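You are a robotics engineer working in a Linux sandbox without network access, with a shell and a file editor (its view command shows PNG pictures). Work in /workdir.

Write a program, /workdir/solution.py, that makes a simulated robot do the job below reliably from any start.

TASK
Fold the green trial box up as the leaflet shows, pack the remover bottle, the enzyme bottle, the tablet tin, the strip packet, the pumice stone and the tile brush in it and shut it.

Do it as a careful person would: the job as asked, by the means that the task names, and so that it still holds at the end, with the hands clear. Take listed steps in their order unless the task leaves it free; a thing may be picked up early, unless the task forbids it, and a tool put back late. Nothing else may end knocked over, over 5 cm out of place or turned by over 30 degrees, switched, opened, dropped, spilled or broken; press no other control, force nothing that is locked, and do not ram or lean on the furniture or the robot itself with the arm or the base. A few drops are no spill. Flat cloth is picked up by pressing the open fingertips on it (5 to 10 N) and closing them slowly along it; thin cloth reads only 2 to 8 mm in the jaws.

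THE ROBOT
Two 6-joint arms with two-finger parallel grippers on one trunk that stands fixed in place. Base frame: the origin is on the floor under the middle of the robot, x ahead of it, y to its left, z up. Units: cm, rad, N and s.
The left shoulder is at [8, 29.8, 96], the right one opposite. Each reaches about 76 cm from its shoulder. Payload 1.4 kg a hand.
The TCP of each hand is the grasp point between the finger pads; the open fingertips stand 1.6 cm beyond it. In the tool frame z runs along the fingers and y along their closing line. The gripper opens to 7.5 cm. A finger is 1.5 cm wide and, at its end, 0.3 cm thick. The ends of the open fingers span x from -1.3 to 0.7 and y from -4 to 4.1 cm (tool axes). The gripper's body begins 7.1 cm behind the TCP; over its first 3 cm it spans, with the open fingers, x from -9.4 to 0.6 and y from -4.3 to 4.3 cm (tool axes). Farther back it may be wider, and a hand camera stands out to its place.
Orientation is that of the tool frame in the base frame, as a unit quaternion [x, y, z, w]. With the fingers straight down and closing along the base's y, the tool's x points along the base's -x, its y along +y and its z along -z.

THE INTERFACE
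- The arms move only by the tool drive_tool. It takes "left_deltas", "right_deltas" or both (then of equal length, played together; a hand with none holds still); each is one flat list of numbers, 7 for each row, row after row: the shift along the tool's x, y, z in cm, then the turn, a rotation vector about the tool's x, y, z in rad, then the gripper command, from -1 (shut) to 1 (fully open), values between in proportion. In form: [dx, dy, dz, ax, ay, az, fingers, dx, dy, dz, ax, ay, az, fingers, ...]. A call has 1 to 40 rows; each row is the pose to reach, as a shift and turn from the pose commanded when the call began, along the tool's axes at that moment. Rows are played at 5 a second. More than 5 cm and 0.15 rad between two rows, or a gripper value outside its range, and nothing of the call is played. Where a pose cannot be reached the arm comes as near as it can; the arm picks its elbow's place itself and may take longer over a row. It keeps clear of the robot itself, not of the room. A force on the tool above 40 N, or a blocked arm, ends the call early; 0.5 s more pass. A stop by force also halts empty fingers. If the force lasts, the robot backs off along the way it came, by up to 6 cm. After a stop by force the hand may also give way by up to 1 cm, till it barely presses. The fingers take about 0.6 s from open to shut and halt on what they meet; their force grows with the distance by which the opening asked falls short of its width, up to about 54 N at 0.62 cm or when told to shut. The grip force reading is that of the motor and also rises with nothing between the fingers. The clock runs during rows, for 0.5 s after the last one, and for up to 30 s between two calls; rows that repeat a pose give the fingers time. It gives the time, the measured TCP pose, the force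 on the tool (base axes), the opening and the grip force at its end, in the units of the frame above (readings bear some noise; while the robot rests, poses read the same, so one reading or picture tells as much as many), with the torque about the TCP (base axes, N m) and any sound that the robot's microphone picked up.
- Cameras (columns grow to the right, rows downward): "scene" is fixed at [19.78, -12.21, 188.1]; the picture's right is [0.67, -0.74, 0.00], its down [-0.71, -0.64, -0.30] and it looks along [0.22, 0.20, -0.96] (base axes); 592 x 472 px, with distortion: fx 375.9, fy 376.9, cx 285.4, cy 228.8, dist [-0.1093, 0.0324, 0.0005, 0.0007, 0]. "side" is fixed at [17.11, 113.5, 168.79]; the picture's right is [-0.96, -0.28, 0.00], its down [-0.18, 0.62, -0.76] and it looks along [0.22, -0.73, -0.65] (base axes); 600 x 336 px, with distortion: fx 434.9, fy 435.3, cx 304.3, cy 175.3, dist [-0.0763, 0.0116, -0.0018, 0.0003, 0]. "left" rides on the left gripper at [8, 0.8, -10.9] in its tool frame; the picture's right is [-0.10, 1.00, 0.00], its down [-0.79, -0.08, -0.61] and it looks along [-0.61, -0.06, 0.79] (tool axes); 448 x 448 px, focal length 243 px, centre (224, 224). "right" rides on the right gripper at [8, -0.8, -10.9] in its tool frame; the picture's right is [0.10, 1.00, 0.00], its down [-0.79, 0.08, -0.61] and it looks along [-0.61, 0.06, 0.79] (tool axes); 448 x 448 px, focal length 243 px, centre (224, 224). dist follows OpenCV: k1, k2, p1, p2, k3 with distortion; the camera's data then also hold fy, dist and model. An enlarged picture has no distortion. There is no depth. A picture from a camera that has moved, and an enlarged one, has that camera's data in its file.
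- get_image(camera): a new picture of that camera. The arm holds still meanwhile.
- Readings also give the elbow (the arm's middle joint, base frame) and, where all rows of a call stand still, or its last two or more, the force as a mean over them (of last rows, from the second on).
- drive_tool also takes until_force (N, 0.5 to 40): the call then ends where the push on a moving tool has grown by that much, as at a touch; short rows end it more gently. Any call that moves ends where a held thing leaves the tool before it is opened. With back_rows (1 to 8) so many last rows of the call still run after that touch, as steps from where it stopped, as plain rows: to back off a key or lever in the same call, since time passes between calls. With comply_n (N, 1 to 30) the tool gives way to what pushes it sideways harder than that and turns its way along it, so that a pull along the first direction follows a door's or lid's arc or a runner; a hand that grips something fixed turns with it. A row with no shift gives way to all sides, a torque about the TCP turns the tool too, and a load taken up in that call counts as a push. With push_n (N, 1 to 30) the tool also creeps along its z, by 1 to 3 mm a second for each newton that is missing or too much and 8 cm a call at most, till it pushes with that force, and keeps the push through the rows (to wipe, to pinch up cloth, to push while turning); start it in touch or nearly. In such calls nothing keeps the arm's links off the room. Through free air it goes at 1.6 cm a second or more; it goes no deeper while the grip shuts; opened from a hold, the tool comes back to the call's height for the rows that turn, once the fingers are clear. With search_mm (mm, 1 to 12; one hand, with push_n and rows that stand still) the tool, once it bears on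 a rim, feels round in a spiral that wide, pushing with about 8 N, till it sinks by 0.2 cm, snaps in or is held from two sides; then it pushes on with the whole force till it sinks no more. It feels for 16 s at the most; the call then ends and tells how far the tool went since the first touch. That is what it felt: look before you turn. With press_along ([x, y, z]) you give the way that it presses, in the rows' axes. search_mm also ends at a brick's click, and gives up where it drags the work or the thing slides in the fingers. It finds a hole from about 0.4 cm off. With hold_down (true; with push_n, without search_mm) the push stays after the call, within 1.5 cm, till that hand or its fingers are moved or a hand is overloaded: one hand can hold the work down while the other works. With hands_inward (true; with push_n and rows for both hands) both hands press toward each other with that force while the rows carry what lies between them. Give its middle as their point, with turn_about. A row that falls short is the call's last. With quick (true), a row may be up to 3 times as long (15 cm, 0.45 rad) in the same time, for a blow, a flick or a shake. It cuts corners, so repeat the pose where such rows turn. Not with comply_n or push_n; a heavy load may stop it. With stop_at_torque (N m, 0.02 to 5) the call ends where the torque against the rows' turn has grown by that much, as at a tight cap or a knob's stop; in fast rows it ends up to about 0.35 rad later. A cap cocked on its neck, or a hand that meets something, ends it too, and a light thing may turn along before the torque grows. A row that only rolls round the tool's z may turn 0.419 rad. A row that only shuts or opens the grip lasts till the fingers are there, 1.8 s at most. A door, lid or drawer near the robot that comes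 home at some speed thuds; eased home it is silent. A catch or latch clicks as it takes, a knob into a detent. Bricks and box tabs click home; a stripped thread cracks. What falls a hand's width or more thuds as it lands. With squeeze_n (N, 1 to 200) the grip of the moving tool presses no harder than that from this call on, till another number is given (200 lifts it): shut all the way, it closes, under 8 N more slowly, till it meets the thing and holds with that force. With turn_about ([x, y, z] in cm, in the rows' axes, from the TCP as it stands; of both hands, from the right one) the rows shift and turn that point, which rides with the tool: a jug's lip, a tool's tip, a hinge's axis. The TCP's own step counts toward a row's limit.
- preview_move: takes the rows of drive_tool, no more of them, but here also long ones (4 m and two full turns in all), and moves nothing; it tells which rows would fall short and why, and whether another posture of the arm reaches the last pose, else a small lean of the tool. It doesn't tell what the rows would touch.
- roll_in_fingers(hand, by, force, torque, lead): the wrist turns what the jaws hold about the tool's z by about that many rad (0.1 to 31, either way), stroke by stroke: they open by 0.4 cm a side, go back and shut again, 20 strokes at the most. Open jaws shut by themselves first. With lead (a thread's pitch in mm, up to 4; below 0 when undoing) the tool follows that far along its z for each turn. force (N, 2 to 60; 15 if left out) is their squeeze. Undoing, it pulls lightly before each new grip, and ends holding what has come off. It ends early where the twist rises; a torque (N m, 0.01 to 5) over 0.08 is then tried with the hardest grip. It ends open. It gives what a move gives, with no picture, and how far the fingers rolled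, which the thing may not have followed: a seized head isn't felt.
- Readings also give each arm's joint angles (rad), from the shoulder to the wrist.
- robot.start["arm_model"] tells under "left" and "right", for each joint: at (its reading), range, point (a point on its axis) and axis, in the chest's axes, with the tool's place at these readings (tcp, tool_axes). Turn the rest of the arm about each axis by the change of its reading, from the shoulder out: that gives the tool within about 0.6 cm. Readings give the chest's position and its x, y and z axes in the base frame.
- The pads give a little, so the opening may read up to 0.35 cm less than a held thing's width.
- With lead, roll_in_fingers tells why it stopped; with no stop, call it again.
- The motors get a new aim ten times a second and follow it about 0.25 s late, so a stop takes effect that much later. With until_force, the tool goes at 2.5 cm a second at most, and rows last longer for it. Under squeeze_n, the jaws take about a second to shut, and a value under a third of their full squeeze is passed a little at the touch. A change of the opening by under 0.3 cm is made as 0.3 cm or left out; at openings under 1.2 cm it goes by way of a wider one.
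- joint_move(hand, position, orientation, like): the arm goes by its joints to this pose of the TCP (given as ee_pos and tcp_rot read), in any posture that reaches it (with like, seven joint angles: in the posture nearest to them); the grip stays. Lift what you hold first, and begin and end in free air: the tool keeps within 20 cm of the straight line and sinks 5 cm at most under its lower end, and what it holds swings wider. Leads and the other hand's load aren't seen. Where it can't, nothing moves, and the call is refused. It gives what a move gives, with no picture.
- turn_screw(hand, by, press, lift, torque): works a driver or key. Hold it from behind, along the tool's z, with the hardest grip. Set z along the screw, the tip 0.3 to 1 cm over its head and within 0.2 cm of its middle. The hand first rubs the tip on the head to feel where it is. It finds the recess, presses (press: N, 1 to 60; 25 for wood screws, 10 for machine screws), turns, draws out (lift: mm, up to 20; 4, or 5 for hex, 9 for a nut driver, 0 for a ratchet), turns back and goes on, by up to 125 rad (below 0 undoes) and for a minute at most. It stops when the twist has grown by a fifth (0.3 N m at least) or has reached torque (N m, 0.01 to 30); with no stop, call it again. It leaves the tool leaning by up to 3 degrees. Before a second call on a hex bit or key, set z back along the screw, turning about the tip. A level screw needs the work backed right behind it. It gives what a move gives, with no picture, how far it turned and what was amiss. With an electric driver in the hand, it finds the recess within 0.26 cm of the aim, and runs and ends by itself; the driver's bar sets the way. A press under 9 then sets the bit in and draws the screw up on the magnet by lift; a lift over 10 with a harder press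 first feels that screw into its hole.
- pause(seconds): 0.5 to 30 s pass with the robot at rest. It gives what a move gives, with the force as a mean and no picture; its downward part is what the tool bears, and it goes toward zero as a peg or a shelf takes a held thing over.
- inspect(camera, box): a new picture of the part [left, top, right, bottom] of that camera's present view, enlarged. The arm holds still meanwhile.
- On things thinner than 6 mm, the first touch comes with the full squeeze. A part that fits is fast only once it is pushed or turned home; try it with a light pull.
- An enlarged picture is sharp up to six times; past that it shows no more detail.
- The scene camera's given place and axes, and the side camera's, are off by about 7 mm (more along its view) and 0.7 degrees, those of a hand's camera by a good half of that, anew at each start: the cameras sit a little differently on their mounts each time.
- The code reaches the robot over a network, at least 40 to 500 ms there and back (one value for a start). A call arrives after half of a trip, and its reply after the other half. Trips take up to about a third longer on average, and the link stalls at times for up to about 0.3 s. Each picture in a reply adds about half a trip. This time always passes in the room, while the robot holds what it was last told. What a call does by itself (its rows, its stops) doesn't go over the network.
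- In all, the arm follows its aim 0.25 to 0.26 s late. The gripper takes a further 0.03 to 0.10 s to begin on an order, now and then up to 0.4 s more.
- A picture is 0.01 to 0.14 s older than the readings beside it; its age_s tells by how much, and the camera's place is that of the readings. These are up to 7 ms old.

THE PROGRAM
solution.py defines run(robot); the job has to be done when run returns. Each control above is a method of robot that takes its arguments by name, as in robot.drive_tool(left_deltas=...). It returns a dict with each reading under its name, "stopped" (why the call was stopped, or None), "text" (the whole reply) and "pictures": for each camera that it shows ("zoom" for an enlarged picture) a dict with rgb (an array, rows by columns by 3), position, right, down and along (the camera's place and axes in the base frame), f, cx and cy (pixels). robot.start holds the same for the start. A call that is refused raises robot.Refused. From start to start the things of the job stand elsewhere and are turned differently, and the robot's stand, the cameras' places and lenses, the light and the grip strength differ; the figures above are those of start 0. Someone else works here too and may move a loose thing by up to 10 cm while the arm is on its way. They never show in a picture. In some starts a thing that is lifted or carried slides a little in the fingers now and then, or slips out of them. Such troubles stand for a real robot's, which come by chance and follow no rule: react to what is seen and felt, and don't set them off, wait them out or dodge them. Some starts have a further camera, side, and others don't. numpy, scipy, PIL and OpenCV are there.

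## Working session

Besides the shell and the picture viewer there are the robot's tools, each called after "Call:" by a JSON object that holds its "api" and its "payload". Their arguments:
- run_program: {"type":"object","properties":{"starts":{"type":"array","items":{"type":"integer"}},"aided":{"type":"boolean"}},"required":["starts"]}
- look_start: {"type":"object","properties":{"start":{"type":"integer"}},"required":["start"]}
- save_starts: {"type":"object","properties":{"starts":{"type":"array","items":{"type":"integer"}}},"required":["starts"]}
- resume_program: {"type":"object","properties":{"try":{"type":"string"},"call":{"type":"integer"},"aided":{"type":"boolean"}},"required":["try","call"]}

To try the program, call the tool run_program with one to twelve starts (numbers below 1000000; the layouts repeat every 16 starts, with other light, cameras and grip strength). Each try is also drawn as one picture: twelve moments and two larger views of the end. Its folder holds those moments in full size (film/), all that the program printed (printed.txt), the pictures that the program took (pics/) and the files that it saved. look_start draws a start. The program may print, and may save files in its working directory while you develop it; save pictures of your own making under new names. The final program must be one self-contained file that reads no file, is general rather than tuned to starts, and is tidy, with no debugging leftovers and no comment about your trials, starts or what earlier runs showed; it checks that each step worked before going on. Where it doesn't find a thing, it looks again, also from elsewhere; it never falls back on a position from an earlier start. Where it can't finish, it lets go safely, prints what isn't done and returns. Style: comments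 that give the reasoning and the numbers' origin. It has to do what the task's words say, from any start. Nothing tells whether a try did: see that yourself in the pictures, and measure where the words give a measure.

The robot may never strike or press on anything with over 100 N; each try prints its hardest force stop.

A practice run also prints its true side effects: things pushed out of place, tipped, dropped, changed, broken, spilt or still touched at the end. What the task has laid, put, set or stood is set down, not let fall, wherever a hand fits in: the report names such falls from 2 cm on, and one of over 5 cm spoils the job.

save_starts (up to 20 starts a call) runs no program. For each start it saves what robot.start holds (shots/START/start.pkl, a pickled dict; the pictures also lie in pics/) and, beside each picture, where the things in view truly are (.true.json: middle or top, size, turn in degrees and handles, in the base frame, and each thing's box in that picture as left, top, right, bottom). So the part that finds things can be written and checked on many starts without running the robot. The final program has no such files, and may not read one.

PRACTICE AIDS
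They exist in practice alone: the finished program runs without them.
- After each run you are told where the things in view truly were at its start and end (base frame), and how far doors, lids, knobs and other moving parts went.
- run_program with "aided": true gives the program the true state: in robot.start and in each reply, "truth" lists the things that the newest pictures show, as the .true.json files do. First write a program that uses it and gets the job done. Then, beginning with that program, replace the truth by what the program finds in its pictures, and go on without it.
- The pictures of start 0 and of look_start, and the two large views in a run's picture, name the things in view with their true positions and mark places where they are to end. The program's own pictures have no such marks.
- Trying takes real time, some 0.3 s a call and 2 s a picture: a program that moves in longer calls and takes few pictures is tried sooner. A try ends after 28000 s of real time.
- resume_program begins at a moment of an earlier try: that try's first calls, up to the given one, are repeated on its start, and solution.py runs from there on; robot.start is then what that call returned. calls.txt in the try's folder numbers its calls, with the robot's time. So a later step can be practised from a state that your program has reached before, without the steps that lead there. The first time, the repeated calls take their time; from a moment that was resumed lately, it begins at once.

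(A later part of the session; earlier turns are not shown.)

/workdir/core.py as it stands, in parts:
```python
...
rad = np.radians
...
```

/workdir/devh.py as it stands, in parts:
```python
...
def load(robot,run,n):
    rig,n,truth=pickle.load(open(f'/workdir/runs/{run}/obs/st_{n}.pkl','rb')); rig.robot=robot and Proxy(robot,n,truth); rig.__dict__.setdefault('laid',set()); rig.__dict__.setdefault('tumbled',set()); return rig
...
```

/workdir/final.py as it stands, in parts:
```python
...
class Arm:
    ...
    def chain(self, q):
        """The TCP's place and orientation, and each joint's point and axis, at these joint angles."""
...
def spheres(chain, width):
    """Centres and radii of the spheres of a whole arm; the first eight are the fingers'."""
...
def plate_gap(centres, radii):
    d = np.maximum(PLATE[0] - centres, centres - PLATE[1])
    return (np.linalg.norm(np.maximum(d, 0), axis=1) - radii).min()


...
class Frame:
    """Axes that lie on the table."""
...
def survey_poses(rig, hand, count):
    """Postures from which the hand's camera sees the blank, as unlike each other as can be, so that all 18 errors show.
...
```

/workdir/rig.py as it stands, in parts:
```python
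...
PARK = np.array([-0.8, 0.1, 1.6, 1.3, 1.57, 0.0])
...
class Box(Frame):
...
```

Call:
{"api": "run_program", "payload": {"starts": [115,117,118,126,127,116,122,121,114,123,124,112]}}

```text
start 115: the program ran to its end; ended at 1104 s after 449 calls; force stops 0; side effects: none; picture: runs/069_start115/film.png
truly, at the start (base frame, cm): green trial box middle [34.7, -4.8, 74.1], turned 27.0 degrees; remover bottle middle [23.4, -30.7, 75.1], turned -3.0 degrees; green trial box inside top [34.6, -4.7, 74.3], turned 27.0 degrees; enzyme bottle middle [37.2, -38.8, 75.1], turned -171.0 degrees; tablet tin middle [58.1, -25.8, 75.1], turned -64.0 degrees; strip packet middle [38.0, 54.8, 75.0], turned -22.0 degrees; pumice stone middle [28.4, 40.9, 75.1], turned -159.0 degrees; tile brush middle [47.1, 38.1, 75.1], turned 56.0 degrees; green trial box right lid wing middle [34.4, 21.4, 74.1], turned to 0.0 degrees (shut 90.0, open 0.0); green trial box lid middle [24.1, 15.7, 74.1], turned to -0.0 degrees (shut 90.0, open 0.0); green trial box right back ear middle [40.7, 11.5, 74.1], turned to 0.0 degrees (shut 90.0, open 0.0); green trial box lid flap middle [19.1, 25.3, 74.1], turned to 0.0 degrees (shut 90.0, open 0.0); green trial box back wall middle [29.3, 5.7, 74.1], turned to -0.0 degrees (shut 90.0, open 0.0); green trial box left side middle [23.3, -10.7, 74.1], turned to 0.0 degrees (shut 90.0, open 0.0); green trial box left front ear middle [28.7, -21.2, 74.1], turned to -0.0 degrees (shut 90.0, open 0.0); green trial box front wall middle [40.1, -15.3, 74.1], turned to -0.0 degrees (shut 90.0, open 0.0)
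truly, at the end (base frame, cm): green trial box middle [40.8, -0.2, 74.1], turned 10.0 degrees; green trial box inside top [40.8, -0.1, 74.3], turned 10.0 degrees; enzyme bottle middle [40.8, -2.8, 75.4], turned 100.0 degrees; tablet tin middle [46.9, -3.7, 75.4], turned -83.0 degrees; strip packet middle [35.5, 4.6, 75.3], turned 11.0 degrees; pumice stone middle [46.1, 2.2, 75.4], turned -170.0 degrees; tile brush middle [44.6, 6.3, 75.4], turned 9.0 degrees
truly, parts that move: green trial box right lid wing turns from 90 (shut) to 0 (open) degrees: 0 at the start, -0.1 to 150 on the way, 89.1 at the end; green trial box lid turns from 90 (shut) to 0 (open) degrees: -0 at the start, -3.1 to 92.6 on the way, 92.6 at the end; green trial box right back ear turns from 90 (shut) to 0 (open) degrees: 0 at the start, -41.5 to 150.9 on the way, 89.6 at the end; green trial box lid flap turns from 90 (shut) to 0 (open) degrees: 0 at the start, -21.3 to 123.7 on the way, 87.6 at the end; green trial box back wall turns from 90 (shut) to 0 (open) degrees: -0 at the start, -0.2 to 90.5 on the way, 89.6 at the end; green trial box left side turns from 90 (shut) to 0 (open) degrees: 0 at the start, 0 to 157.1 on the way, 89.5 at the end; green trial box left front ear turns from 90 (shut) to 0 (open) degrees: -0 at the start, -62.5 to 155.9 on the way, 89.6 at the end; green trial box front wall turns from 90 (shut) to 0 (open) degrees: -0 at the start, -0.1 to 90.5 on the way, 89.5 at the end

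start 117: the program ran to its end; ended at 1331 s after 443 calls; force stops 0; side effects: none; picture: runs/069_start117/film.png
truly, at the start (base frame, cm): green trial box middle [45.1, 10.1, 74.1], turned -12.0 degrees; remover bottle middle [34.0, -32.5, 75.1], turned -116.0 degrees; green trial box inside top [45.1, 10.3, 74.3], turned -12.0 degrees; enzyme bottle middle [62.7, -22.3, 75.1], turned 155.0 degrees; tablet tin middle [49.0, -18.5, 75.1], turned -179.0 degrees; strip packet middle [68.6, 45.8, 75.0], turned -176.0 degrees; pumice stone middle [38.6, 51.9, 75.1], turned 125.0 degrees; tile brush middle [53.8, 59.0, 75.1], turned 64.0 degrees; green trial box left lid wing middle [38.3, 35.5, 74.1], turned to 0.0 degrees (shut 90.0, open 0.0); green trial box lid flap middle [52.0, 43.4, 74.1], turned to 0.0 degrees (shut 90.0, open 0.0); green trial box lid middle [49.8, 32.8, 74.1], turned to 0.0 degrees (shut 90.0, open 0.0); green trial box inner wall middle [41.4, -7.2, 74.1], turned to -0.0 degrees (shut 90.0, open 0.0); green trial box left back ear middle [34.9, 24.3, 74.1], turned to 0.0 degrees (shut 90.0, open 0.0); green trial box wall top middle [42.0, -4.4, 74.1], turned to -0.0 degrees (shut 90.0, open 0.0)
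truly, at the end (base frame, cm): green trial box middle [40.0, -1.5, 74.1], turned 9.0 degrees; remover bottle middle [34.6, -5.1, 75.4], turned -81.0 degrees; green trial box inside top [39.9, -1.4, 74.3], turned 9.0 degrees; enzyme bottle middle [39.7, -5.2, 75.4], turned -80.0 degrees; tablet tin middle [46.2, -5.1, 75.4], turned -180.0 degrees; strip packet middle [35.1, 2.9, 75.3], turned -171.0 degrees; pumice stone middle [45.5, 1.0, 75.4], turned -169.0 degrees; tile brush middle [43.6, 4.9, 75.4], turned 7.0 degrees
truly, parts that move: green trial box left lid wing turns from 90 (shut) to 0 (open) degrees: 0 at the start, -0.2 to 149 on the way, 88.5 at the end; green trial box lid flap turns from 90 (shut) to 0 (open) degrees: 0 at the start, -21.8 to 122.4 on the way, 90.8 at the end; green trial box lid turns from 90 (shut) to 0 (open) degrees: 0 at the start, -2.9 to 87.4 on the way, 87.4 at the end; green trial box inner wall turns from 90 (shut) to 0 (open) degrees: -0 at the start, -1.6 to 102.2 on the way, 92 at the end; green trial box left back ear turns from 90 (shut) to 0 (open) degrees: 0 at the start, -74.8 to 149.6 on the way, 89.4 at the end; green trial box wall top turns from 90 (shut) to 0 (open) degrees: -0 at the start, -0 to 89.9 on the way, 87.3 at the end; green trial box left side turns from 90 (shut) to 0 (open) degrees: 0 at the start, 0 to 159.9 on the way, 89.6 at the end; green trial box back wall turns from 90 (shut) to 0 (open) degrees: -0 at the start, -0.4 to 90.5 on the way, 87.2 at the end

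start 118: the program ran to its end; ended at 1132 s after 438 calls; force stops 0; side effects: none; picture: runs/069_start118/film.png
truly, at the start (base frame, cm): green trial box middle [29.6, -2.5, 74.1], turned 15.0 degrees; remover bottle middle [23.9, -31.9, 75.1], turned -79.0 degrees; green trial box inside top [29.6, -2.4, 74.3], turned 15.0 degrees; enzyme bottle middle [42.5, -34.0, 75.1], turned -1.0 degrees; tablet tin middle [47.7, -23.8, 75.1], turned 89.0 degrees; strip packet middle [27.2, 53.5, 75.0], turned 70.0 degrees; pumice stone middle [36.7, 36.2, 75.1], turned 140.0 degrees; tile brush middle [58.3, 35.4, 75.1], turned 143.0 degrees; green trial box front wall middle [32.7, -13.9, 74.1], turned to -0.0 degrees (shut 90.0, open 0.0); green trial box wall top middle [33.5, -16.8, 74.1], turned to -0.0 degrees (shut 90.0, open 0.0); green trial box inner wall middle [34.3, -19.7, 74.1], turned to -0.0 degrees (shut 90.0, open 0.0); green trial box back wall middle [26.6, 8.9, 74.1], turned to -0.0 degrees (shut 90.0, open 0.0); green trial box lid middle [23.6, 19.8, 74.1], turned to -0.0 degrees (shut 90.0, open 0.0); green trial box left front ear middle [20.3, -17.2, 74.1], turned to -0.0 degrees (shut 90.0, open 0.0); green trial box right back ear middle [38.9, 12.2, 74.1], turned to 0.0 degrees (shut 90.0, open 0.0); green trial box right lid wing middle [34.9, 23.2, 74.1], turned to 0.0 degrees (shut 90.0, open 0.0)
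truly, at the end (base frame, cm): green trial box middle [37.6, -1.4, 74.1], turned 9.0 degrees; remover bottle middle [31.8, -4.6, 75.4], turned 99.0 degrees; green trial box inside top [37.6, -1.2, 74.3], turned 9.0 degrees; enzyme bottle middle [37.3, -3.7, 75.4], turned 98.0 degrees; tablet tin middle [43.8, -4.8, 75.4], turned -92.0 degrees; strip packet middle [32.4, 3.1, 75.3], turned 9.0 degrees; pumice stone middle [42.6, 0.5, 75.4], turned -171.0 degrees; tile brush middle [41.4, 4.8, 75.4], turned -169.0 degrees
truly, parts that move: green trial box front wall turns from 90 (shut) to 0 (open) degrees: -0 at the start, -0.1 to 90.5 on the way, 89.5 at the end; green trial box wall top turns from 90 (shut) to 0 (open) degrees: -0 at the start, -0 to 87.9 on the way, 85.2 at the end; green trial box inner wall turns from 90 (shut) to 0 (open) degrees: -0 at the start, -1.3 to 105.4 on the way, 94 at the end; green trial box back wall turns from 90 (shut) to 0 (open) degrees: -0 at the start, -0.2 to 90.5 on the way, 87.6 at the end; green trial box lid turns from 90 (shut) to 0 (open) degrees: -0 at the start, -2.9 to 92.7 on the way, 92.7 at the end; green trial box left front ear turns from 90 (shut) to 0 (open) degrees: -0 at the start, -75.6 to 157 on the way, 89.6 at the end; green trial box right back ear turns from 90 (shut) to 0 (open) degrees: 0 at the start, -72.3 to 147.1 on the way, 89.5 at the end; green trial box right lid wing turns from 90 (shut) to 0 (open) degrees: 0 at the start, -0.4 to 151.8 on the way, 90.2 at the end

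start 126: the program ran to its end; ended at 1142 s after 418 calls; force stops 0; side effects: none; picture: runs/069_start126/film.png
truly, at the start (base frame, cm): green trial box middle [28.8, -0.6, 74.1], turned 8.0 degrees; remover bottle middle [30.0, -41.8, 75.1], turned 33.0 degrees; green trial box inside top [28.8, -0.4, 74.3], turned 8.0 degrees; enzyme bottle middle [40.6, -31.7, 75.1], turned 161.0 degrees; tablet tin middle [51.1, -21.3, 75.1], turned -146.0 degrees; strip packet middle [46.2, 45.4, 75.0], turned 129.0 degrees; pumice stone middle [22.9, 47.1, 75.1], turned -2.0 degrees; tile brush middle [33.0, 44.2, 75.1], turned 159.0 degrees; green trial box back wall middle [27.1, 11.1, 74.1], turned to -0.0 degrees (shut 90.0, open 0.0); green trial box lid middle [25.5, 22.3, 74.1], turned to 0.0 degrees (shut 90.0, open 0.0); green trial box right back ear middle [39.8, 12.8, 74.1], turned to 0.0 degrees (shut 90.0, open 0.0); green trial box right lid wing middle [37.2, 24.3, 74.1], turned to 0.0 degrees (shut 90.0, open 0.0); green trial box left back ear middle [14.5, 9.2, 74.1], turned to 0.0 degrees (shut 90.0, open 0.0); green trial box left lid wing middle [13.8, 21.0, 74.1], turned to 0.0 degrees (shut 90.0, open 0.0); green trial box lid flap middle [24.0, 33.0, 74.1], turned to 0.0 degrees (shut 90.0, open 0.0); green trial box right side middle [41.5, 1.2, 74.1], turned to 0.0 degrees (shut 90.0, open 0.0)
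truly, at the end (base frame, cm): green trial box middle [40.5, -1.5, 74.1], turned 10.0 degrees; remover bottle middle [35.0, -5.1, 75.4], turned 99.0 degrees; enzyme bottle middle [40.2, -4.0, 75.4], turned -80.0 degrees; tablet tin middle [46.6, -5.0, 75.4], turned -146.0 degrees; strip packet middle [35.5, 3.2, 75.3], turned -169.0 degrees; pumice stone middle [45.8, 0.8, 75.4], turned 10.0 degrees; tile brush middle [44.5, 5.0, 75.4], turned -169.0 degrees
truly, parts that move: green trial box back wall turns from 90 (shut) to 0 (open) degrees: -0 at the start, -0.5 to 90.5 on the way, 87.6 at the end; green trial box lid turns from 90 (shut) to 0 (open) degrees: 0 at the start, -2.9 to 93 on the way, 93 at the end; green trial box right back ear turns from 90 (shut) to 0 (open) degrees: 0 at the start, -73 to 149.6 on the way, 89.5 at the end; green trial box right lid wing turns from 90 (shut) to 0 (open) degrees: 0 at the start, -0.3 to 151.2 on the way, 89.8 at the end; green trial box left back ear turns from 90 (shut) to 0 (open) degrees: 0 at the start, -65.7 to 150.5 on the way, 89.5 at the end; green trial box left lid wing turns from 90 (shut) to 0 (open) degrees: 0 at the start, 0 to 151.1 on the way, 89.8 at the end; green trial box lid flap turns from 90 (shut) to 0 (open) degrees: 0 at the start, -21.8 to 123.7 on the way, 86.8 at the end; green trial box right side turns from 90 (shut) to 0 (open) degrees: 0 at the start, 0 to 159.3 on the way, 89.1 at the end

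start 127: the program ran to its end; ended at 1229 s after 442 calls; force stops 1, the hardest at 40 N; side effects: none; picture: runs/069_start127/film.png
truly, at the start (base frame, cm): green trial box middle [46.2, -7.6, 74.1], turned 36.0 degrees; remover bottle middle [52.3, -53.1, 75.1], turned 165.0 degrees; green trial box inside top [46.1, -7.5, 74.3], turned 36.0 degrees; enzyme bottle middle [58.6, -36.4, 75.1], turned 168.0 degrees; tablet tin middle [38.5, -51.4, 75.1], turned 142.0 degrees; strip packet middle [38.2, 39.0, 75.0], turned -69.0 degrees; pumice stone middle [60.7, 27.0, 75.1], turned 104.0 degrees; tile brush middle [70.8, 20.6, 75.1], turned 60.0 degrees; green trial box left side middle [35.8, -15.1, 74.1], turned to 0.0 degrees (shut 90.0, open 0.0); green trial box left front ear middle [42.7, -24.7, 74.1], turned to -0.0 degrees (shut 90.0, open 0.0); green trial box left back ear middle [29.0, -5.6, 74.1], turned to 0.0 degrees (shut 90.0, open 0.0); green trial box lid flap middle [26.3, 19.9, 74.1], turned to 0.0 degrees (shut 90.0, open 0.0); green trial box front wall middle [53.1, -17.2, 74.1], turned to -0.0 degrees (shut 90.0, open 0.0); green trial box wall top middle [54.9, -19.7, 74.1], turned to -0.0 degrees (shut 90.0, open 0.0); green trial box inner wall middle [56.6, -22.0, 74.1], turned to -0.0 degrees (shut 90.0, open 0.0); green trial box right lid wing middle [42.0, 18.3, 74.1], turned to 0.0 degrees (shut 90.0, open 0.0)
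truly, at the end (base frame, cm): green trial box middle [40.5, -1.4, 74.1], turned 10.0 degrees; remover bottle middle [34.9, -4.5, 75.4], turned -80.0 degrees; enzyme bottle middle [40.4, -3.6, 75.4], turned -80.0 degrees; tablet tin middle [46.5, -4.9, 75.4], turned 163.0 degrees; pumice stone middle [45.8, 1.1, 75.4], turned -170.0 degrees; tile brush middle [44.8, 5.2, 75.4], turned 10.0 degrees
truly, parts that move: green trial box left side turns from 90 (shut) to 0 (open) degrees: 0 at the start, 0 to 159.5 on the way, 89.6 at the end; green trial box left front ear turns from 90 (shut) to 0 (open) degrees: -0 at the start, -73.7 to 154.8 on the way, 89.6 at the end; green trial box left back ear turns from 90 (shut) to 0 (open) degrees: 0 at the start, -73.6 to 151.1 on the way, 89.5 at the end; green trial box lid flap turns from 90 (shut) to 0 (open) degrees: 0 at the start, -25.5 to 123.1 on the way, 86.8 at the end; green trial box front wall turns from 90 (shut) to 0 (open) degrees: -0 at the start, -0.1 to 90.5 on the way, 89.6 at the end; green trial box wall top turns from 90 (shut) to 0 (open) degrees: -0 at the start, -0 to 80.4 on the way, 79.5 at the end; green trial box inner wall turns from 90 (shut) to 0 (open) degrees: -0 at the start, -1.6 to 111.1 on the way, 99.6 at the end; green trial box right lid wing turns from 90 (shut) to 0 (open) degrees: 0 at the start, -0.3 to 150.6 on the way, 89.5 at the end

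start 116: the program ran to its end; ended at 46 s after 28 calls; force stops 0; side effects: none; picture: runs/069_start116/film.png
truly, at the start (base frame, cm): green trial box middle [29.5, 9.7, 74.1], turned -3.0 degrees; remover bottle middle [25.9, -16.3, 75.1], turned -43.0 degrees; green trial box inside top [29.6, 9.8, 74.3], turned -3.0 degrees; enzyme bottle middle [35.2, -28.6, 75.1], turned -17.0 degrees; tablet tin middle [46.0, -23.8, 75.1], turned 109.0 degrees; strip packet middle [23.5, 53.5, 75.0], turned 143.0 degrees; pumice stone middle [53.2, 49.1, 75.1], turned 81.0 degrees; tile brush middle [48.2, 39.6, 75.1], turned -46.0 degrees; green trial box lid flap middle [31.1, 43.6, 74.1], turned to 0.0 degrees (shut 90.0, open 0.0); green trial box left lid wing middle [18.8, 33.7, 74.1], turned to 0.0 degrees (shut 90.0, open 0.0); green trial box lid middle [30.6, 32.8, 74.1], turned to 0.0 degrees (shut 90.0, open 0.0); green trial box right lid wing middle [42.4, 32.6, 74.1], turned to 0.0 degrees (shut 90.0, open 0.0); green trial box left back ear middle [17.3, 22.0, 74.1], turned to 0.0 degrees (shut 90.0, open 0.0); green trial box inner wall middle [28.8, -8.1, 74.1], turned to -0.0 degrees (shut 90.0, open 0.0); green trial box back wall middle [30.1, 21.5, 74.1], turned to -0.0 degrees (shut 90.0, open 0.0); green trial box wall top middle [28.9, -5.1, 74.1], turned to -0.0 degrees (shut 90.0, open 0.0)
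truly, at the end (base frame, cm): green trial box middle [29.5, 9.7, 74.1], turned -3.0 degrees; remover bottle middle [25.9, -16.3, 75.1], turned -43.0 degrees; green trial box inside top [29.6, 9.8, 74.3], turned -3.0 degrees; enzyme bottle middle [35.2, -28.6, 75.1], turned -17.0 degrees; tablet tin middle [46.0, -23.8, 75.1], turned 109.0 degrees; strip packet middle [23.5, 53.5, 75.0], turned 143.0 degrees; pumice stone middle [53.2, 49.1, 75.1], turned 81.0 degrees; tile brush middle [48.2, 39.6, 75.1], turned -46.0 degrees; green trial box lid flap middle [31.1, 43.6, 74.1], turned to 0.0 degrees (shut 90.0, open 0.0); green trial box left lid wing middle [18.8, 33.7, 74.1], turned to 0.0 degrees (shut 90.0, open 0.0); green trial box lid middle [30.6, 32.8, 74.1], turned to 0.0 degrees (shut 90.0, open 0.0); green trial box right lid wing middle [42.4, 32.6, 74.1], turned to 0.0 degrees (shut 90.0, open 0.0); green trial box back wall middle [30.1, 21.5, 74.1], turned to -0.0 degrees (shut 90.0, open 0.0); green trial box left back ear middle [17.3, 22.0, 74.1], turned to 0.0 degrees (shut 90.0, open 0.0); green trial box right back ear middle [42.9, 20.8, 74.1], turned to 0.0 degrees (shut 90.0, open 0.0)
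truly, parts that move: green trial box lid flap turns from 90 (shut) to 0 (open) degrees: 0 at the start, 0 to 0 on the way, 0 at the end; green trial box left lid wing turns from 90 (shut) to 0 (open) degrees: 0 at the start, 0 to 0 on the way, 0 at the end; green trial box lid turns from 90 (shut) to 0 (open) degrees: 0 at the start, 0 to 0 on the way, 0 at the end; green trial box right lid wing turns from 90 (shut) to 0 (open) degrees: 0 at the start, 0 to 0 on the way, 0 at the end; green trial box left back ear turns from 90 (shut) to 0 (open) degrees: 0 at the start, 0 to 0 on the way, 0 at the end; green trial box inner wall turns from 90 (shut) to 0 (open) degrees: -0 at the start, -0 to -0 on the way, -0 at the end; green trial box back wall turns from 90 (shut) to 0 (open) degrees: -0 at the start, -0 to -0 on the way, -0 at the end; green trial box wall top turns from 90 (shut) to 0 (open) degrees: -0 at the start, -0 to -0 on the way, -0 at the end

start 122: the program ran to its end; ended at 1291 s after 449 calls; force stops 0; side effects: none; picture: runs/069_start122/film.png
truly, at the start (base frame, cm): green trial box middle [35.3, -3.2, 74.1], turned -3.0 degrees; remover bottle middle [20.6, -25.1, 75.1], turned 98.0 degrees; green trial box inside top [35.3, -3.0, 74.3], turned -3.0 degrees; enzyme bottle middle [29.5, -32.4, 75.1], turned 48.0 degrees; tablet tin middle [58.4, -28.1, 75.1], turned 80.0 degrees; strip packet middle [35.9, 50.6, 75.0], turned 174.0 degrees; pumice stone middle [30.2, 43.3, 75.1], turned 57.0 degrees; tile brush middle [49.2, 33.8, 75.1], turned 117.0 degrees; green trial box front wall middle [34.6, -15.0, 74.1], turned to -0.0 degrees (shut 90.0, open 0.0); green trial box wall top middle [34.4,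 -18.0, 74.1], turned to -0.0 degrees (shut 90.0, open 0.0); green trial box left front ear middle [21.8, -14.1, 74.1], turned to -0.0 degrees (shut 90.0, open 0.0); green trial box inner wall middle [34.3, -20.9, 74.1], turned to -0.0 degrees (shut 90.0, open 0.0); green trial box left side middle [22.5, -2.4, 74.1], turned to 0.0 degrees (shut 90.0, open 0.0); green trial box left lid wing middle [24.9, 21.0, 74.1], turned to 0.0 degrees (shut 90.0, open 0.0); green trial box lid middle [36.6, 19.9, 74.1], turned to 0.0 degrees (shut 90.0, open 0.0); green trial box back wall middle [36.0, 8.6, 74.1], turned to -0.0 degrees (shut 90.0, open 0.0)
truly, at the end (base frame, cm): green trial box middle [38.0, -1.5, 74.1], turned 10.0 degrees; green trial box inside top [38.0, -1.3, 74.3], turned 10.0 degrees; enzyme bottle middle [37.9, -4.2, 75.4], turned 99.0 degrees; tablet tin middle [44.1, -5.0, 75.4], turned -179.0 degrees; strip packet middle [32.8, 3.4, 75.3], turned -170.0 degrees; pumice stone middle [43.3, 1.1, 75.4], turned 10.0 degrees; tile brush middle [41.9, 5.2, 75.4], turned -170.0 degrees
truly, parts that move: green trial box front wall turns from 90 (shut) to 0 (open) degrees: -0 at the start, -0.1 to 90.5 on the way, 89.5 at the end; green trial box wall top turns from 90 (shut) to 0 (open) degrees: -0 at the start, -0.1 to 86.3 on the way, 83.4 at the end; green trial box left front ear turns from 90 (shut) to 0 (open) degrees: -0 at the start, -30.4 to 143.8 on the way, 89.6 at the end; green trial box inner wall turns from 90 (shut) to 0 (open) degrees: -0 at the start, -1.6 to 111.3 on the way, 95.8 at the end; green trial box left side turns from 90 (shut) to 0 (open) degrees: 0 at the start, 0 to 147.4 on the way, 89.5 at the end; green trial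 box left lid wing turns from 90 (shut) to 0 (open) degrees: 0 at the start, -0.9 to 150.1 on the way, 89.3 at the end; green trial box lid turns from 90 (shut) to 0 (open) degrees: 0 at the start, -3.1 to 93.3 on the way, 93.3 at the end; green trial box back wall turns from 90 (shut) to 0 (open) degrees: -0 at the start, -0.6 to 90.5 on the way, 87.7 at the end

start 121: the program ran to its end; ended at 4087 s after 1410 calls; force stops 0; side effects: none; picture: runs/069_start121/film.png
truly, at the start (base frame, cm): green trial box middle [40.4, -6.6, 74.1], turned 9.0 degrees; remover bottle middle [33.5, -30.2, 75.1], turned -33.0 degrees; green trial box inside top [40.4, -6.5, 74.3], turned 9.0 degrees; enzyme bottle middle [44.4, -40.0, 75.1], turned 113.0 degrees; tablet tin middle [59.1, -42.0, 75.1], turned -84.0 degrees; strip packet middle [55.1, 31.3, 75.0], turned 145.0 degrees; pumice stone middle [73.4, 25.4, 75.1], turned 34.0 degrees; tile brush middle [62.3, 0.5, 75.1], turned 66.0 degrees; green trial box lid flap middle [34.9, 26.9, 74.1], turned to 0.0 degrees (shut 90.0, open 0.0); green trial box lid middle [36.6, 16.2, 74.1], turned to 0.0 degrees (shut 90.0, open 0.0); green trial box left lid wing middle [25.0, 14.6, 74.1], turned to 0.0 degrees (shut 90.0, open 0.0); green trial box left front ear middle [29.7, -20.3, 74.1], turned to -0.0 degrees (shut 90.0, open 0.0); green trial box inner wall middle [43.3, -24.2, 74.1], turned to -0.0 degrees (shut 90.0, open 0.0); green trial box right lid wing middle [48.2, 18.4, 74.1], turned to 0.0 degrees (shut 90.0, open 0.0); green trial box wall top middle [42.9, -21.3, 74.1], turned to -0.0 degrees (shut 90.0, open 0.0); green trial box front wall middle [42.4, -18.3, 74.1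], turned to -0.0 degrees (shut 90.0, open 0.0)
truly, at the end (base frame, cm): green trial box middle [40.7, -0.7, 74.1], turned 9.0 degrees; remover bottle middle [35.1, -3.8, 75.4], turned 99.0 degrees; green trial box inside top [40.6, -0.5, 74.3], turned 9.0 degrees; enzyme bottle middle [40.6, -3.4, 75.4], turned 99.0 degrees; tablet tin middle [46.2, -4.1, 75.4], turned -85.0 degrees; strip packet middle [36.3, 3.8, 75.3], turned -169.0 degrees; pumice stone middle [45.9, 1.8, 75.4], turned 10.0 degrees; tile brush middle [59.0, 27.1, 75.4], turned 66.0 degrees; green trial box lid flap middle [36.0, 28.8, 85.3], turned to 69.3 degrees (shut 90.0, open 0.0); green trial box left lid wing middle [27.7, 19.0, 81.8], turned to 89.7 degrees (shut 90.0, open 0.0); green trial box lid middle [37.2, 21.0, 79.7], turned to -1.6 degrees (shut 90.0, open 0.0); green trial box right lid wing middle [46.9, 22.1, 81.8], turned to 89.1 degrees (shut 90.0, open 0.0)
truly, parts that move: green trial box lid flap turns from 90 (shut) to 0 (open) degrees: 0 at the start, -22.4 to 123.7 on the way, 69.3 at the end; green trial box lid turns from 90 (shut) to 0 (open) degrees: 0 at the start, -2.8 to 3 on the way, -1.6 at the end; green trial box left lid wing turns from 90 (shut) to 0 (open) degrees: 0 at the start, 0 to 150.9 on the way, 89.7 at the end; green trial box left front ear turns from 90 (shut) to 0 (open) degrees: -0 at the start, -59.7 to 152.3 on the way, 89.6 at the end; green trial box inner wall turns from 90 (shut) to 0 (open) degrees: -0 at the start, -1.6 to 109.9 on the way, 95.2 at the end; green trial box right lid wing turns from 90 (shut) to 0 (open) degrees: 0 at the start, -0.5 to 150 on the way, 89.1 at the end; green trial box wall top turns from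 90 (shut) to 0 (open) degrees: -0 at the start, -0 to 86.3 on the way, 83.9 at the end; green trial box front wall turns from 90 (shut) to 0 (open) degrees: -0 at the start, -0.1 to 90.5 on the way, 89.5 at the end

start 114: the program ran to its end; ended at 1135 s after 429 calls; force stops 0; side effects: none; picture: runs/069_start114/film.png
truly, at the start (base frame, cm): green trial box middle [29.5, -1.6, 74.1], turned 12.0 degrees; remover bottle middle [30.9, -33.1, 75.1], turned -115.0 degrees; green trial box inside top [29.5, -1.4, 74.3], turned 12.0 degrees; enzyme bottle middle [61.3, -38.8, 75.1], turned -172.0 degrees; tablet tin middle [49.5, -27.6, 75.1], turned 4.0 degrees; strip packet middle [38.6, 54.0, 75.0], turned -76.0 degrees; pumice stone middle [42.6, 30.1, 75.1], turned -69.0 degrees; tile brush middle [30.1, 41.7, 75.1], turned -74.0 degrees; green trial box front wall middle [32.0, -13.2, 74.1], turned to -0.0 degrees (shut 90.0, open 0.0); green trial box left side middle [17.0, -4.3, 74.1], turned to 0.0 degrees (shut 90.0, open 0.0); green trial box left front ear middle [19.5, -15.7, 74.1], turned to -0.0 degrees (shut 90.0, open 0.0); green trial box wall top middle [32.6, -16.1, 74.1], turned to -0.0 degrees (shut 90.0, open 0.0); green trial box inner wall middle [33.2, -18.9, 74.1], turned to -0.0 degrees (shut 90.0, open 0.0); green trial box lid flap middle [22.5, 31.6, 74.1], turned to 0.0 degrees (shut 90.0, open 0.0); green trial box back wall middle [27.1, 10.0, 74.1], turned to -0.0 degrees (shut 90.0, open 0.0); green trial box right side middle [42.1, 1.1, 74.1], turned to 0.0 degrees (shut 90.0, open 0.0)
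truly, at the end (base frame, cm): green trial box middle [40.7, -1.2, 74.1], turned 10.0 degrees; remover bottle middle [35.3, -4.6, 75.4], turned -80.0 degrees; green trial box inside top [40.6, -1.0, 74.3], turned 10.0 degrees; enzyme bottle middle [40.5, -3.6, 75.4], turned -80.0 degrees; tablet tin middle [46.8, -4.6, 75.4], turned 4.0 degrees; strip packet middle [35.4, 3.4, 75.3], turned 11.0 degrees; tile brush middle [44.8, 5.0, 75.4], turned 8.0 degrees
truly, parts that move: green trial box front wall turns from 90 (shut) to 0 (open) degrees: -0 at the start, -0.1 to 90.5 on the way, 89.5 at the end; green trial box left side turns from 90 (shut) to 0 (open) degrees: 0 at the start, 0 to 157.3 on the way, 89.5 at the end; green trial box left front ear turns from 90 (shut) to 0 (open) degrees: -0 at the start, -62.6 to 152.7 on the way, 89.6 at the end; green trial box wall top turns from 90 (shut) to 0 (open) degrees: -0 at the start, -0 to 84.2 on the way, 83.2 at the end; green trial box inner wall turns from 90 (shut) to 0 (open) degrees: -0 at the start, -1.6 to 105.4 on the way, 95.9 at the end; green trial box lid flap turns from 90 (shut) to 0 (open) degrees: 0 at the start, -18.1 to 124 on the way, 87.7 at the end; green trial box back wall turns from 90 (shut) to 0 (open) degrees: -0 at the start, -0.2 to 90.5 on the way, 89.6 at the end; green trial box right side turns from 90 (shut) to 0 (open) degrees: 0 at the start, 0 to 147 on the way, 88.8 at the end

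start 123: the program ran to its end; ended at 1117 s after 418 calls; force stops 0; side effects: none; picture: runs/069_start123/film.png
truly, at the start (base frame, cm): green trial box middle [52.8, 3.5, 74.1], turned 22.0 degrees; remover bottle middle [36.5, -21.3, 75.1], turned 127.0 degrees; green trial box inside top [52.7, 3.7, 74.3], turned 22.0 degrees; enzyme bottle middle [50.0, -33.0, 75.1], turned 62.0 degrees; tablet tin middle [64.7, -21.1, 75.1], turned 88.0 degrees; strip packet middle [54.2, 55.2, 75.0], turned -159.0 degrees; pumice stone middle [42.2, 53.1, 75.1], turned 152.0 degrees; tile brush middle [64.5, 31.4, 75.1], turned -6.0 degrees; green trial box lid flap middle [39.9, 35.0, 74.1], turned to 0.0 degrees (shut 90.0, open 0.0); green trial box lid middle [44.0, 24.9, 74.1], turned to 0.0 degrees (shut 90.0, open 0.0); green trial box left lid wing middle [33.0, 20.8, 74.1], turned to 0.0 degrees (shut 90.0, open 0.0); green trial box left front ear middle [45.4, -12.2, 74.1], turned to -0.0 degrees (shut 90.0, open 0.0); green trial box right lid wing middle [54.8, 29.7, 74.1], turned to 0.0 degrees (shut 90.0, open 0.0)
truly, at the end (base frame, cm): green trial box middle [40.6, -1.8, 74.1], turned 11.0 degrees; remover bottle middle [35.5, -5.6, 75.4], turned 101.0 degrees; green trial box inside top [40.6, -1.7, 74.3], turned 11.0 degrees; enzyme bottle middle [40.9, -4.0, 75.4], turned 101.0 degrees; tablet tin middle [47.1, -4.9, 75.4], turned 32.0 degrees; strip packet middle [36.2, 3.1, 75.3], turned -169.0 degrees; pumice stone middle [46.3, 0.8, 75.4], turned -168.0 degrees; tile brush middle [44.9, 4.9, 75.4], turned 11.0 degrees; green trial box left front ear middle [35.2, -11.9, 76.8], turned to 89.6 degrees (shut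 90.0, open 0.0)
truly, parts that move: green trial box lid flap turns from 90 (shut) to 0 (open) degrees: 0 at the start, -24 to 123.6 on the way, 88.4 at the end; green trial box lid turns from 90 (shut) to 0 (open) degrees: 0 at the start, -4.5 to 91.9 on the way, 91.9 at the end; green trial box left lid wing turns from 90 (shut) to 0 (open) degrees: 0 at the start, 0 to 146.5 on the way, 88 at the end; green trial box left front ear turns from 90 (shut) to 0 (open) degrees: -0 at the start, -28.7 to 147.9 on the way, 89.6 at the end; green trial box right lid wing turns from 90 (shut) to 0 (open) degrees: 0 at the start, -0.1 to 150.3 on the way, 89.3 at the end; green trial box back wall turns from 90 (shut) to 0 (open) degrees: -0 at the start, -0.2 to 90.5 on the way, 90.3 at the end; green trial box right back ear turns from 90 (shut) to 0 (open) degrees: 0 at the start, -59.3 to 152.1 on the way, 89.8 at the end; green trial box left back ear turns from 90 (shut) to 0 (open) degrees: 0 at the start, -28.6 to 146.4 on the way, 89.8 at the end

start 124: the program ran to its end; ended at 891 s after 329 calls; force stops 1, the hardest at 40 N; side effects: none; picture: runs/069_start124/film.png
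truly, at the start (base frame, cm): green trial box middle [46.5, -9.5, 74.1], turned 30.0 degrees; remover bottle middle [33.7, -52.8, 75.1], turned -69.0 degrees; green trial box inside top [46.4, -9.3, 74.3], turned 30.0 degrees; enzyme bottle middle [30.1, -38.8, 75.1], turned 93.0 degrees; tablet tin middle [57.2, -50.5, 75.1], turned 96.0 degrees; strip packet middle [36.9, 33.1, 75.0], turned 55.0 degrees; pumice stone middle [57.4, 18.0, 75.1], turned 139.0 degrees; tile brush middle [60.2, 36.3, 75.1], turned -65.0 degrees; green trial box lid flap middle [29.4, 19.8, 74.1], turned to 0.0 degrees (shut 90.0, open 0.0); green trial box right lid wing middle [44.8, 16.7, 74.1], turned to 0.0 degrees (shut 90.0, open 0.0); green trial box lid middle [34.8, 10.5, 74.1], turned to 0.0 degrees (shut 90.0, open 0.0); green trial box left front ear middle [41.4, -26.1, 74.1], turned to -0.0 degrees (shut 90.0, open 0.0); green trial box left lid wing middle [24.5, 4.8, 74.1], turned to 0.0 degrees (shut 90.0, open 0.0)
truly, at the end (base frame, cm): green trial box middle [39.6, -0.3, 74.1], turned 3.0 degrees; remover bottle middle [33.7, -52.8, 75.1], turned -69.0 degrees; green trial box inside top [39.6, -0.1, 74.3], turned 3.0 degrees; enzyme bottle middle [30.1, -38.8, 75.1], turned 93.0 degrees; tablet tin middle [57.2, -50.5, 75.1], turned 96.0 degrees; strip packet middle [36.7, 44.6, 75.0], turned 55.0 degrees; pumice stone middle [57.4, 18.0, 75.1], turned 139.0 degrees; tile brush middle [60.2, 36.3, 75.1], turned -65.0 degrees; green trial box lid flap middle [37.8, 33.6, 74.2], turned to 0.0 degrees (shut 90.0, open 0.0); green trial box left lid wing middle [26.6, 22.6, 74.2], turned to 0.1 degrees (shut 90.0, open 0.0); green trial box lid middle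 [38.4, 22.8, 74.2], turned to -0.2 degrees (shut 90.0, open 0.0)
truly, parts that move: green trial box lid flap turns from 90 (shut) to 0 (open) degrees: 0 at the start, 0 to 0 on the way, 0 at the end; green trial box right lid wing turns from 90 (shut) to 0 (open) degrees: 0 at the start, 0 to 0.1 on the way, 0 at the end; green trial box lid turns from 90 (shut) to 0 (open) degrees: 0 at the start, -0.3 to 0.3 on the way, -0.2 at the end; green trial box left front ear turns from 90 (shut) to 0 (open) degrees: -0 at the start, -72.5 to 152 on the way, 84.9 at the end; green trial box left lid wing turns from 90 (shut) to 0 (open) degrees: 0 at the start, 0 to 0.1 on the way, 0.1 at the end; green trial box left side turns from 90 (shut) to 0 (open) degrees: 0 at the start, 0 to 159.1 on the way, 89.1 at the end; green trial box right back ear turns from 90 (shut) to 0 (open) degrees: 0 at the start, -10.4 to 150.3 on the way, 83.4 at the end; green trial box right side turns from 90 (shut) to 0 (open) degrees: 0 at the start, 0 to 137.8 on the way, 79 at the end

start 112: the program ran to its end; ended at 1483 s after 509 calls; force stops 2, the hardest at 40 N; side effects: none; picture: runs/069_start112/film.png
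truly, at the start (base frame, cm): green trial box middle [41.0, 8.8, 74.1], turned -27.0 degrees; remover bottle middle [63.2, -25.5, 75.1], turned 8.0 degrees; green trial box inside top [41.0, 8.9, 74.3], turned -27.0 degrees; enzyme bottle middle [40.5, -22.9, 75.1], turned 1.0 degrees; tablet tin middle [70.9, -14.8, 75.1], turned -27.0 degrees; strip packet middle [32.8, 47.6, 75.0], turned 59.0 degrees; pumice stone middle [30.7, 33.4, 75.1], turned 21.0 degrees; tile brush middle [71.2, 42.7, 75.1], turned 166.0 degrees; green trial box left back ear middle [35.0, 25.1, 74.1], turned to 0.0 degrees (shut 90.0, open 0.0); green trial box left side middle [29.6, 14.7, 74.1], turned to 0.0 degrees (shut 90.0, open 0.0); green trial box back wall middle [46.4, 19.3, 74.1], turned to -0.0 degrees (shut 90.0, open 0.0); green trial box left lid wing middle [41.3, 35.1, 74.1], turned to 0.0 degrees (shut 90.0, open 0.0); green trial box left front ear middle [24.2, 4.3, 74.1], turned to -0.0 degrees (shut 90.0, open 0.0); green trial box lid middle [51.6, 29.3, 74.1], turned to 0.0 degrees (shut 90.0, open 0.0); green trial box front wall middle [35.5, -1.7, 74.1], turned to -0.0 degrees (shut 90.0, open 0.0); green trial box right back ear middle [57.7, 13.3, 74.1], turned to 0.0 degrees (shut 90.0, open 0.0)
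truly, at the end (base frame, cm): green trial box middle [40.2, -1.9, 74.1], turned 10.0 degrees; remover bottle middle [34.6, -5.5, 75.4], turned 100.0 degrees; green trial box inside top [40.2, -1.7, 74.3], turned 10.0 degrees; enzyme bottle middle [40.1, -4.5, 75.4], turned 100.0 degrees; tablet tin middle [70.9, -14.8, 75.1], turned -27.0 degrees; strip packet middle [32.8, 47.6, 75.0], turned 59.0 degrees; pumice stone middle [42.5, 50.5, 75.1], turned 112.0 degrees; tile brush middle [71.2, 42.7, 75.1], turned 166.0 degrees; green trial box lid flap middle [35.1, 26.6, 87.1], turned to 65.6 degrees (shut 90.0, open 0.0); green trial box left lid wing middle [26.9, 16.8, 82.8], turned to 87.2 degrees (shut 90.0, open 0.0); green trial box lid middle [36.4, 19.2, 80.8], turned to -1.2 degrees (shut 90.0, open 0.0); green trial box right lid wing middle [46.2, 20.3, 82.8], turned to 87.3 degrees (shut 90.0, open 0.0)
truly, parts that move: green trial box left back ear turns from 90 (shut) to 0 (open) degrees: 0 at the start, -76.6 to 154.8 on the way, 86.3 at the end; green trial box left side turns from 90 (shut) to 0 (open) degrees: 0 at the start, -0.1 to 160.4 on the way, 88.6 at the end; green trial box back wall turns from 90 (shut) to 0 (open) degrees: -0 at the start, -0.4 to 81.3 on the way, 29.2 at the end; green trial box left lid wing turns from 90 (shut) to 0 (open) degrees: 0 at the start, -0.2 to 146.8 on the way, 87.2 at the end; green trial box left front ear turns from 90 (shut) to 0 (open) degrees: -0 at the start, -76.6 to 150 on the way, 89.8 at the end; green trial box lid turns from 90 (shut) to 0 (open) degrees: 0 at the start, -4.3 to 4.5 on the way, -1.2 at the end; green trial box front wall turns from 90 (shut) to 0 (open) degrees: -0 at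 the start, -0.1 to 90.5 on the way, 89.6 at the end; green trial box right back ear turns from 90 (shut) to 0 (open) degrees: 0 at the start, -39 to 152.8 on the way, 85 at the end
```

```bash
cd /workdir
for s in 116 124 112 121 117; do echo "#### $s"; grep -E "TROUBLE|FAILED|EXC|DONE" runs/069_start$s/log.txt | cut -c1-170 | uniq -c | head -14; done; cat runs/069_start116/log.txt | cut -c1-200
```

```text
#### 116
      1 TROUBLE again joint_move was refused: it found no way there; nothing moved
      1 FAILED 0 joint_move was refused: it found no way there; nothing moved ['carry_out:156', 'prepare:41', 'survey:222', 'travel:387', 'realign:392', 'call:238']
#### 124
      1 TROUBLE stopped in row 7 (left hand): the arm was blocked (hand on something outside); the commanded pose is now the measured one
      1 TROUBLE again couldn't roll the inner wall over
      1 TROUBLE stopped in row 13 (right hand): the force on the tool passed its limit at 40 N (the readings are from after the stop); the commanded pose is now the measured one
      1 FAILED 4 couldn't roll the inner wall over ['carry_out:156', 'latch_front:107', 'persist:27']
#### 112
      1 TROUBLE stopped in row 8 (right hand): the force on the tool passed its limit at 40 N (the readings are from after the stop); the commanded pose is now the measured one
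      1 TROUBLE stopped in row 7 (right hand): the arm was blocked (hand on something outside); the commanded pose is now the measured one
      1 TROUBLE the finger missed the near side
      1 TROUBLE stopped in row 10 (right hand): the held thing left the tool; the commanded pose is now the measured one
      1 TROUBLE stopped in row 5 (right hand): the force on the tool passed its limit at 40 N (the readings are from after the stop); the commanded pose is now the measured one
      1 TROUBLE stopped in row 6 (right hand): the held thing left the tool; the commanded pose is now the measured one
      4 TROUBLE the hands find no room to take the tablet tin
      1 TROUBLE again couldn't pack the tablet tin
      4 TROUBLE the hands find no room to take the tablet tin
      1 FAILED 7 couldn't pack the tablet tin ['carry_out:156', 'pack:126', 'persist:27']
#### 121
      2 TROUBLE the tile brush isn't to be found
      2 TROUBLE the tile brush can't be taken
      1 TROUBLE again couldn't pack the tile brush
      2 TROUBLE the tile brush can't be taken
      1 TROUBLE the tile brush isn't to be found
      1 TROUBLE the tile brush can't be taken
      1 FAILED 7 couldn't pack the tile brush ['carry_out:156', 'pack:126', 'persist:27']
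#### 117
      1 TROUBLE a pose was out of reach
      1 DONE
began 18:22:26
STEP == stage 0 @0 t0 18:22
blank [28.94 10.49] -2.5 265 [0.97 1.  ]
room [(np.float32(1.67), array([56.5, 10. ]), np.float64(16.5)), (np.float32(1.58), array([56.,  8.]), np.float64(13.5))]
STOP None ["left hand out of reach, approached as far as the arm can: row 11 (row 11: the arm would meet the robot's body; short by 1.2 cm and 0.017 rad)"] [('left', array([0.3, 1. , 1.6]), np.float64
Beginning the stage again: joint_move was refused: it found no way there; nothing moved
TROUBLE again joint_move was refused: it found no way there; nothing moved
realign [ -3.  52. -33.  37.  29.  -2.]
blank [29.02 10.22] -2.5 280 [1. 1.]
room [(np.float32(1.67), array([56., 10.]), np.float64(16.5)), (np.float32(1.58), array([56.,  8.]), np.float64(14.0))]
STOP None ["left hand out of reach, approached as far as the arm can: row 11 (row 11: the arm would meet the robot's body; short by 1.0 cm and 0.017 rad)"] [('left', array([0.9, 0.8, 0.8]), np.float64
FAILED 0 joint_move was refused: it found no way there; nothing moved ['carry_out:156', 'prepare:41', 'survey:222', 'travel:387', 'realign:392', 'call:238']
realign [  1.  55. -34.  39.  29.   0.]
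took 106 s, cpu 14 calls,real,robot: {'drive_tool': [8.0, 35.0, 44.0], 'get_image': [8.0, 15.0, 0.0], 'inspect': [8.0, 30.0, 0.0], 'joint_move': [2.0, 3.0, 2.0]}
```

```bash
cd /workdir && cat > /tmp/t1.py <<'E'
import sys,os; os.chdir('/tmp'); sys.path.insert(0,'/workdir')
from devh import *
rig=load(None,'069_start116',0)
rig.box=Box(28.94,10.49,rad(-2.5)); foot=Frame(56.5,10,0)
width, length = (a.ravel() for a in np.meshgrid(np.arange(-22, 23.0), np.arange(0, 32.0)))
rig.obstacles['leaflet']=np.column_stack([length * np.sin(rad(32)), width, length * np.cos(rad(32))]) @ foot.R.T + foot.p
for h in rig.hands.values(): h.goal=PARK.copy(); h.sent=PARK.copy()
H=rig.left; poses=survey_poses(rig,H,12)
for q in sorted(poses,key=lambda q:np.abs(q-PARK).max())[:4]:
    c,r=spheres(H.chain(q),7.5); p,R,pts,_=H.chain(q)
    print(q,'p',p,'z',R[:,2],'x',R[:,0],'plate',round(plate_gap(c,r),1),'minx',c[np.argmin(c[:24,0]-r[:24])], 'shoulder gap',round((np.linalg.norm(c[:24,:2]-pts[0][:2],axis=1)-r[:24]).min(),1))
print(pts)
E
python /tmp/t1.py; grep -h "would meet" runs/06[2-9]_start*/log.txt | cut -c1-140 | sort | uniq -c | sort -rn | head; grep -l "would meet" runs/06[7-9]_start*/log.txt | tr '\n' ' '; cat body.py | head -40 | cut -c1-200
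```

```text
[-0.45 -0.49  2.54  0.89  1.3   0.24] p [21.48 31.48 89.83] z [ 0.29 -0.16 -0.94] x [-0.76 -0.63 -0.13] plate 4.2 minx [ 11.25  27.78 100.02] shoulder gap 3.5
[0.41 0.45 1.84 1.13 1.55 0.23] p [28.54 18.8  86.27] z [-0.26  0.09 -0.96] x [-0.95  0.16  0.27] plate 11.4 minx [ 23.31  19.15 100.23] shoulder gap 18.2
[ 0.61 -0.08  2.23  1.17  1.42 -1.21] p [21.41 21.01 90.25] z [-0.23 -0.02 -0.97] x [ 0.23  0.97 -0.08] plate 5.0 minx [15.84 13.82 98.21] shoulder gap 12.3
[ 0.72  0.38  2.05  0.51  2.15 -0.31] p [37.27 16.19 85.03] z [ 0.49  0.29 -0.82] x [-0.56  0.83 -0.04] plate 12.2 minx [26.44 20.01 94.53] shoulder gap 20.6
[[  5.99  30.    91.92]
 [  7.49  28.68  96.01]
 [ 14.82  22.29 120.55]
 [ 30.37   8.7  106.07]
 [ 34.47   5.14  99.68]
 [ 33.3    8.71  95.94]]
      4 STOP None ["right hand out of reach, approached as far as the arm can: row 7 (row 7: the arm would meet the robot's body; short by 0.6 cm an
      3 STOP None ["right hand out of reach, approached as far as the arm can: row 7 (row 7: the arm would meet the robot's body; short by 0.5 cm an
      3 STOP None ["right hand out of reach, approached as far as the arm can: row 2 (row 2: the arm would meet the robot's body; short by 0.6 cm an
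      2 STOP None ["right hand out of reach, approached as far as the arm can: row 8 (row 8: the arm would meet the robot's body; short by 0.7 cm an
      2 STOP None ["right hand out of reach, approached as far as the arm can: row 5 (row 5: the arm would meet the robot's body; short by 0.6 cm an
      2 STOP None ["right hand out of reach, approached as far as the arm can: row 5 (row 5: the arm would meet the robot's body; short by 0.4 cm an
      2 STOP None ["right hand out of reach, approached as far as the arm can: row 3 (row 3: the arm would meet the robot's body; short by 1.2 cm an
      2 STOP None ["right hand out of reach, approached as far as the arm can: row 3 (row 3: the arm would meet the robot's body; short by 0.6 cm an
      2 STOP None ["right hand out of reach, approached as far as the arm can: row 2 (row 2: the arm would meet the robot's body; short by 0.5 cm an
      2 STOP None ["left hand out of reach, approached as far as the arm can: row 19 (row 19: the arm would meet the robot's body; short by 0.4 cm a
runs/067_start10/log.txt runs/067_start4/log.txt runs/067_start5/log.txt runs/067_start9/log.txt runs/068_start4/log.txt runs/069_start116/log.txt runs/069_start117/log.txt import pickle,re
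from rig import *
np.set_printoptions(precision=2,suppress=True,linewidth=220)
D=pickle.load(open('runs/022_start10/probe.pkl','rb')); L=Hand('left',pickle.load(open('shots/10/start.pkl','rb')))
S=[];FREE=[]
from collections import Counter
c=Counter()
for Q,t in D:
    m=re.search(r'\(row (\d+): ([^;]*); short by ([\d.]+) cm and ([\d.]+)',t)
    c[m.group(2) if m else t[:40]]+=1
    if not m: FREE.append(Q[-1]); continue
    k=int(m.group(1))-1
    if 'body' in m.group(2) and k>0 and float(m.group(4))<.03:
        p,R=L.pose(Q[k]); q,_=L.solve(p+[float(m.group(3)),0,0],R,Q[k]); S.append(q)
print(c,len(S),len(FREE))
def cloud(q):
    p,R,pts,ax=L.chain(q); return p,R,pts
def dist(P,b):
    lo=np.array([-20,-b[3],b[1]]);hi=np.array([b[0],b[3],b[2]])
    d=np.maximum(lo-P,P-hi); return np.linalg.norm(np.maximum(d,0),axis=1)+np.minimum(d.max(1),0)
C=[cloud(q) for q in S]
def gaps(x,c):
    p,R,pts=c; b=x[:4]
    seg=lambda a,b_,n=6: np.linspace(a,b_,n)
    T=lambda P: np.array(P)@R.T+p
    parts=[(T(seg([x[4],0.8,x[5]],[x[6],0.8,x[7]])),x[8]),                       # camera + stalk
           (T([[xx,yy,zz] for xx in np.linspace(x[9],x[10],4) for yy in np.linspace(-x[11],x[11],3) for zz in np.linspace(x[12],x[13],2)]),x[14]),
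           (T(seg([-4.4,0,-11],[-4.4,0,-17])),x[15]),
           (seg(pts[4],pts[3]),x[16]),(seg(pts[3],pts[2],12),x[17]),
           (T([[xx,s*yy,zz] for s in(1,-1) for xx,yy,zz in((0,4,1.3),(0,5,-2.5),(0,6,-6),(-3.5,4.5,-2.5),(-7,5,-6))]),x[18])]
    return np.array([dist(P,b).min()-r for P,r in parts])
x0=np.array([12.5,85,91,42, 8.5,-11.5,0,-16,2.5, -8.5,-.3,3.5,-8,-10,1.5, 4,4,4,1.])
f=least_squares(lambda x:np.r_[[gaps(x,c).min() for c in C],(x-x0)*.15],x0,loss='soft_l1',f_scale=.3)
print(f.x); G=np.array([gaps(f.x,c) for c in C]); print(np.bincount(G.argmin(1)),np.percentile(G.min(1),[0,2,10,50,90,98,100]))
for c,g,q in zip(C,G,S):
    if abs(g.min())>1: print(g,c[0],q)
print('free',np.sort([gaps(f.x,cloud(q)).min() for q in FREE])[:6])
```

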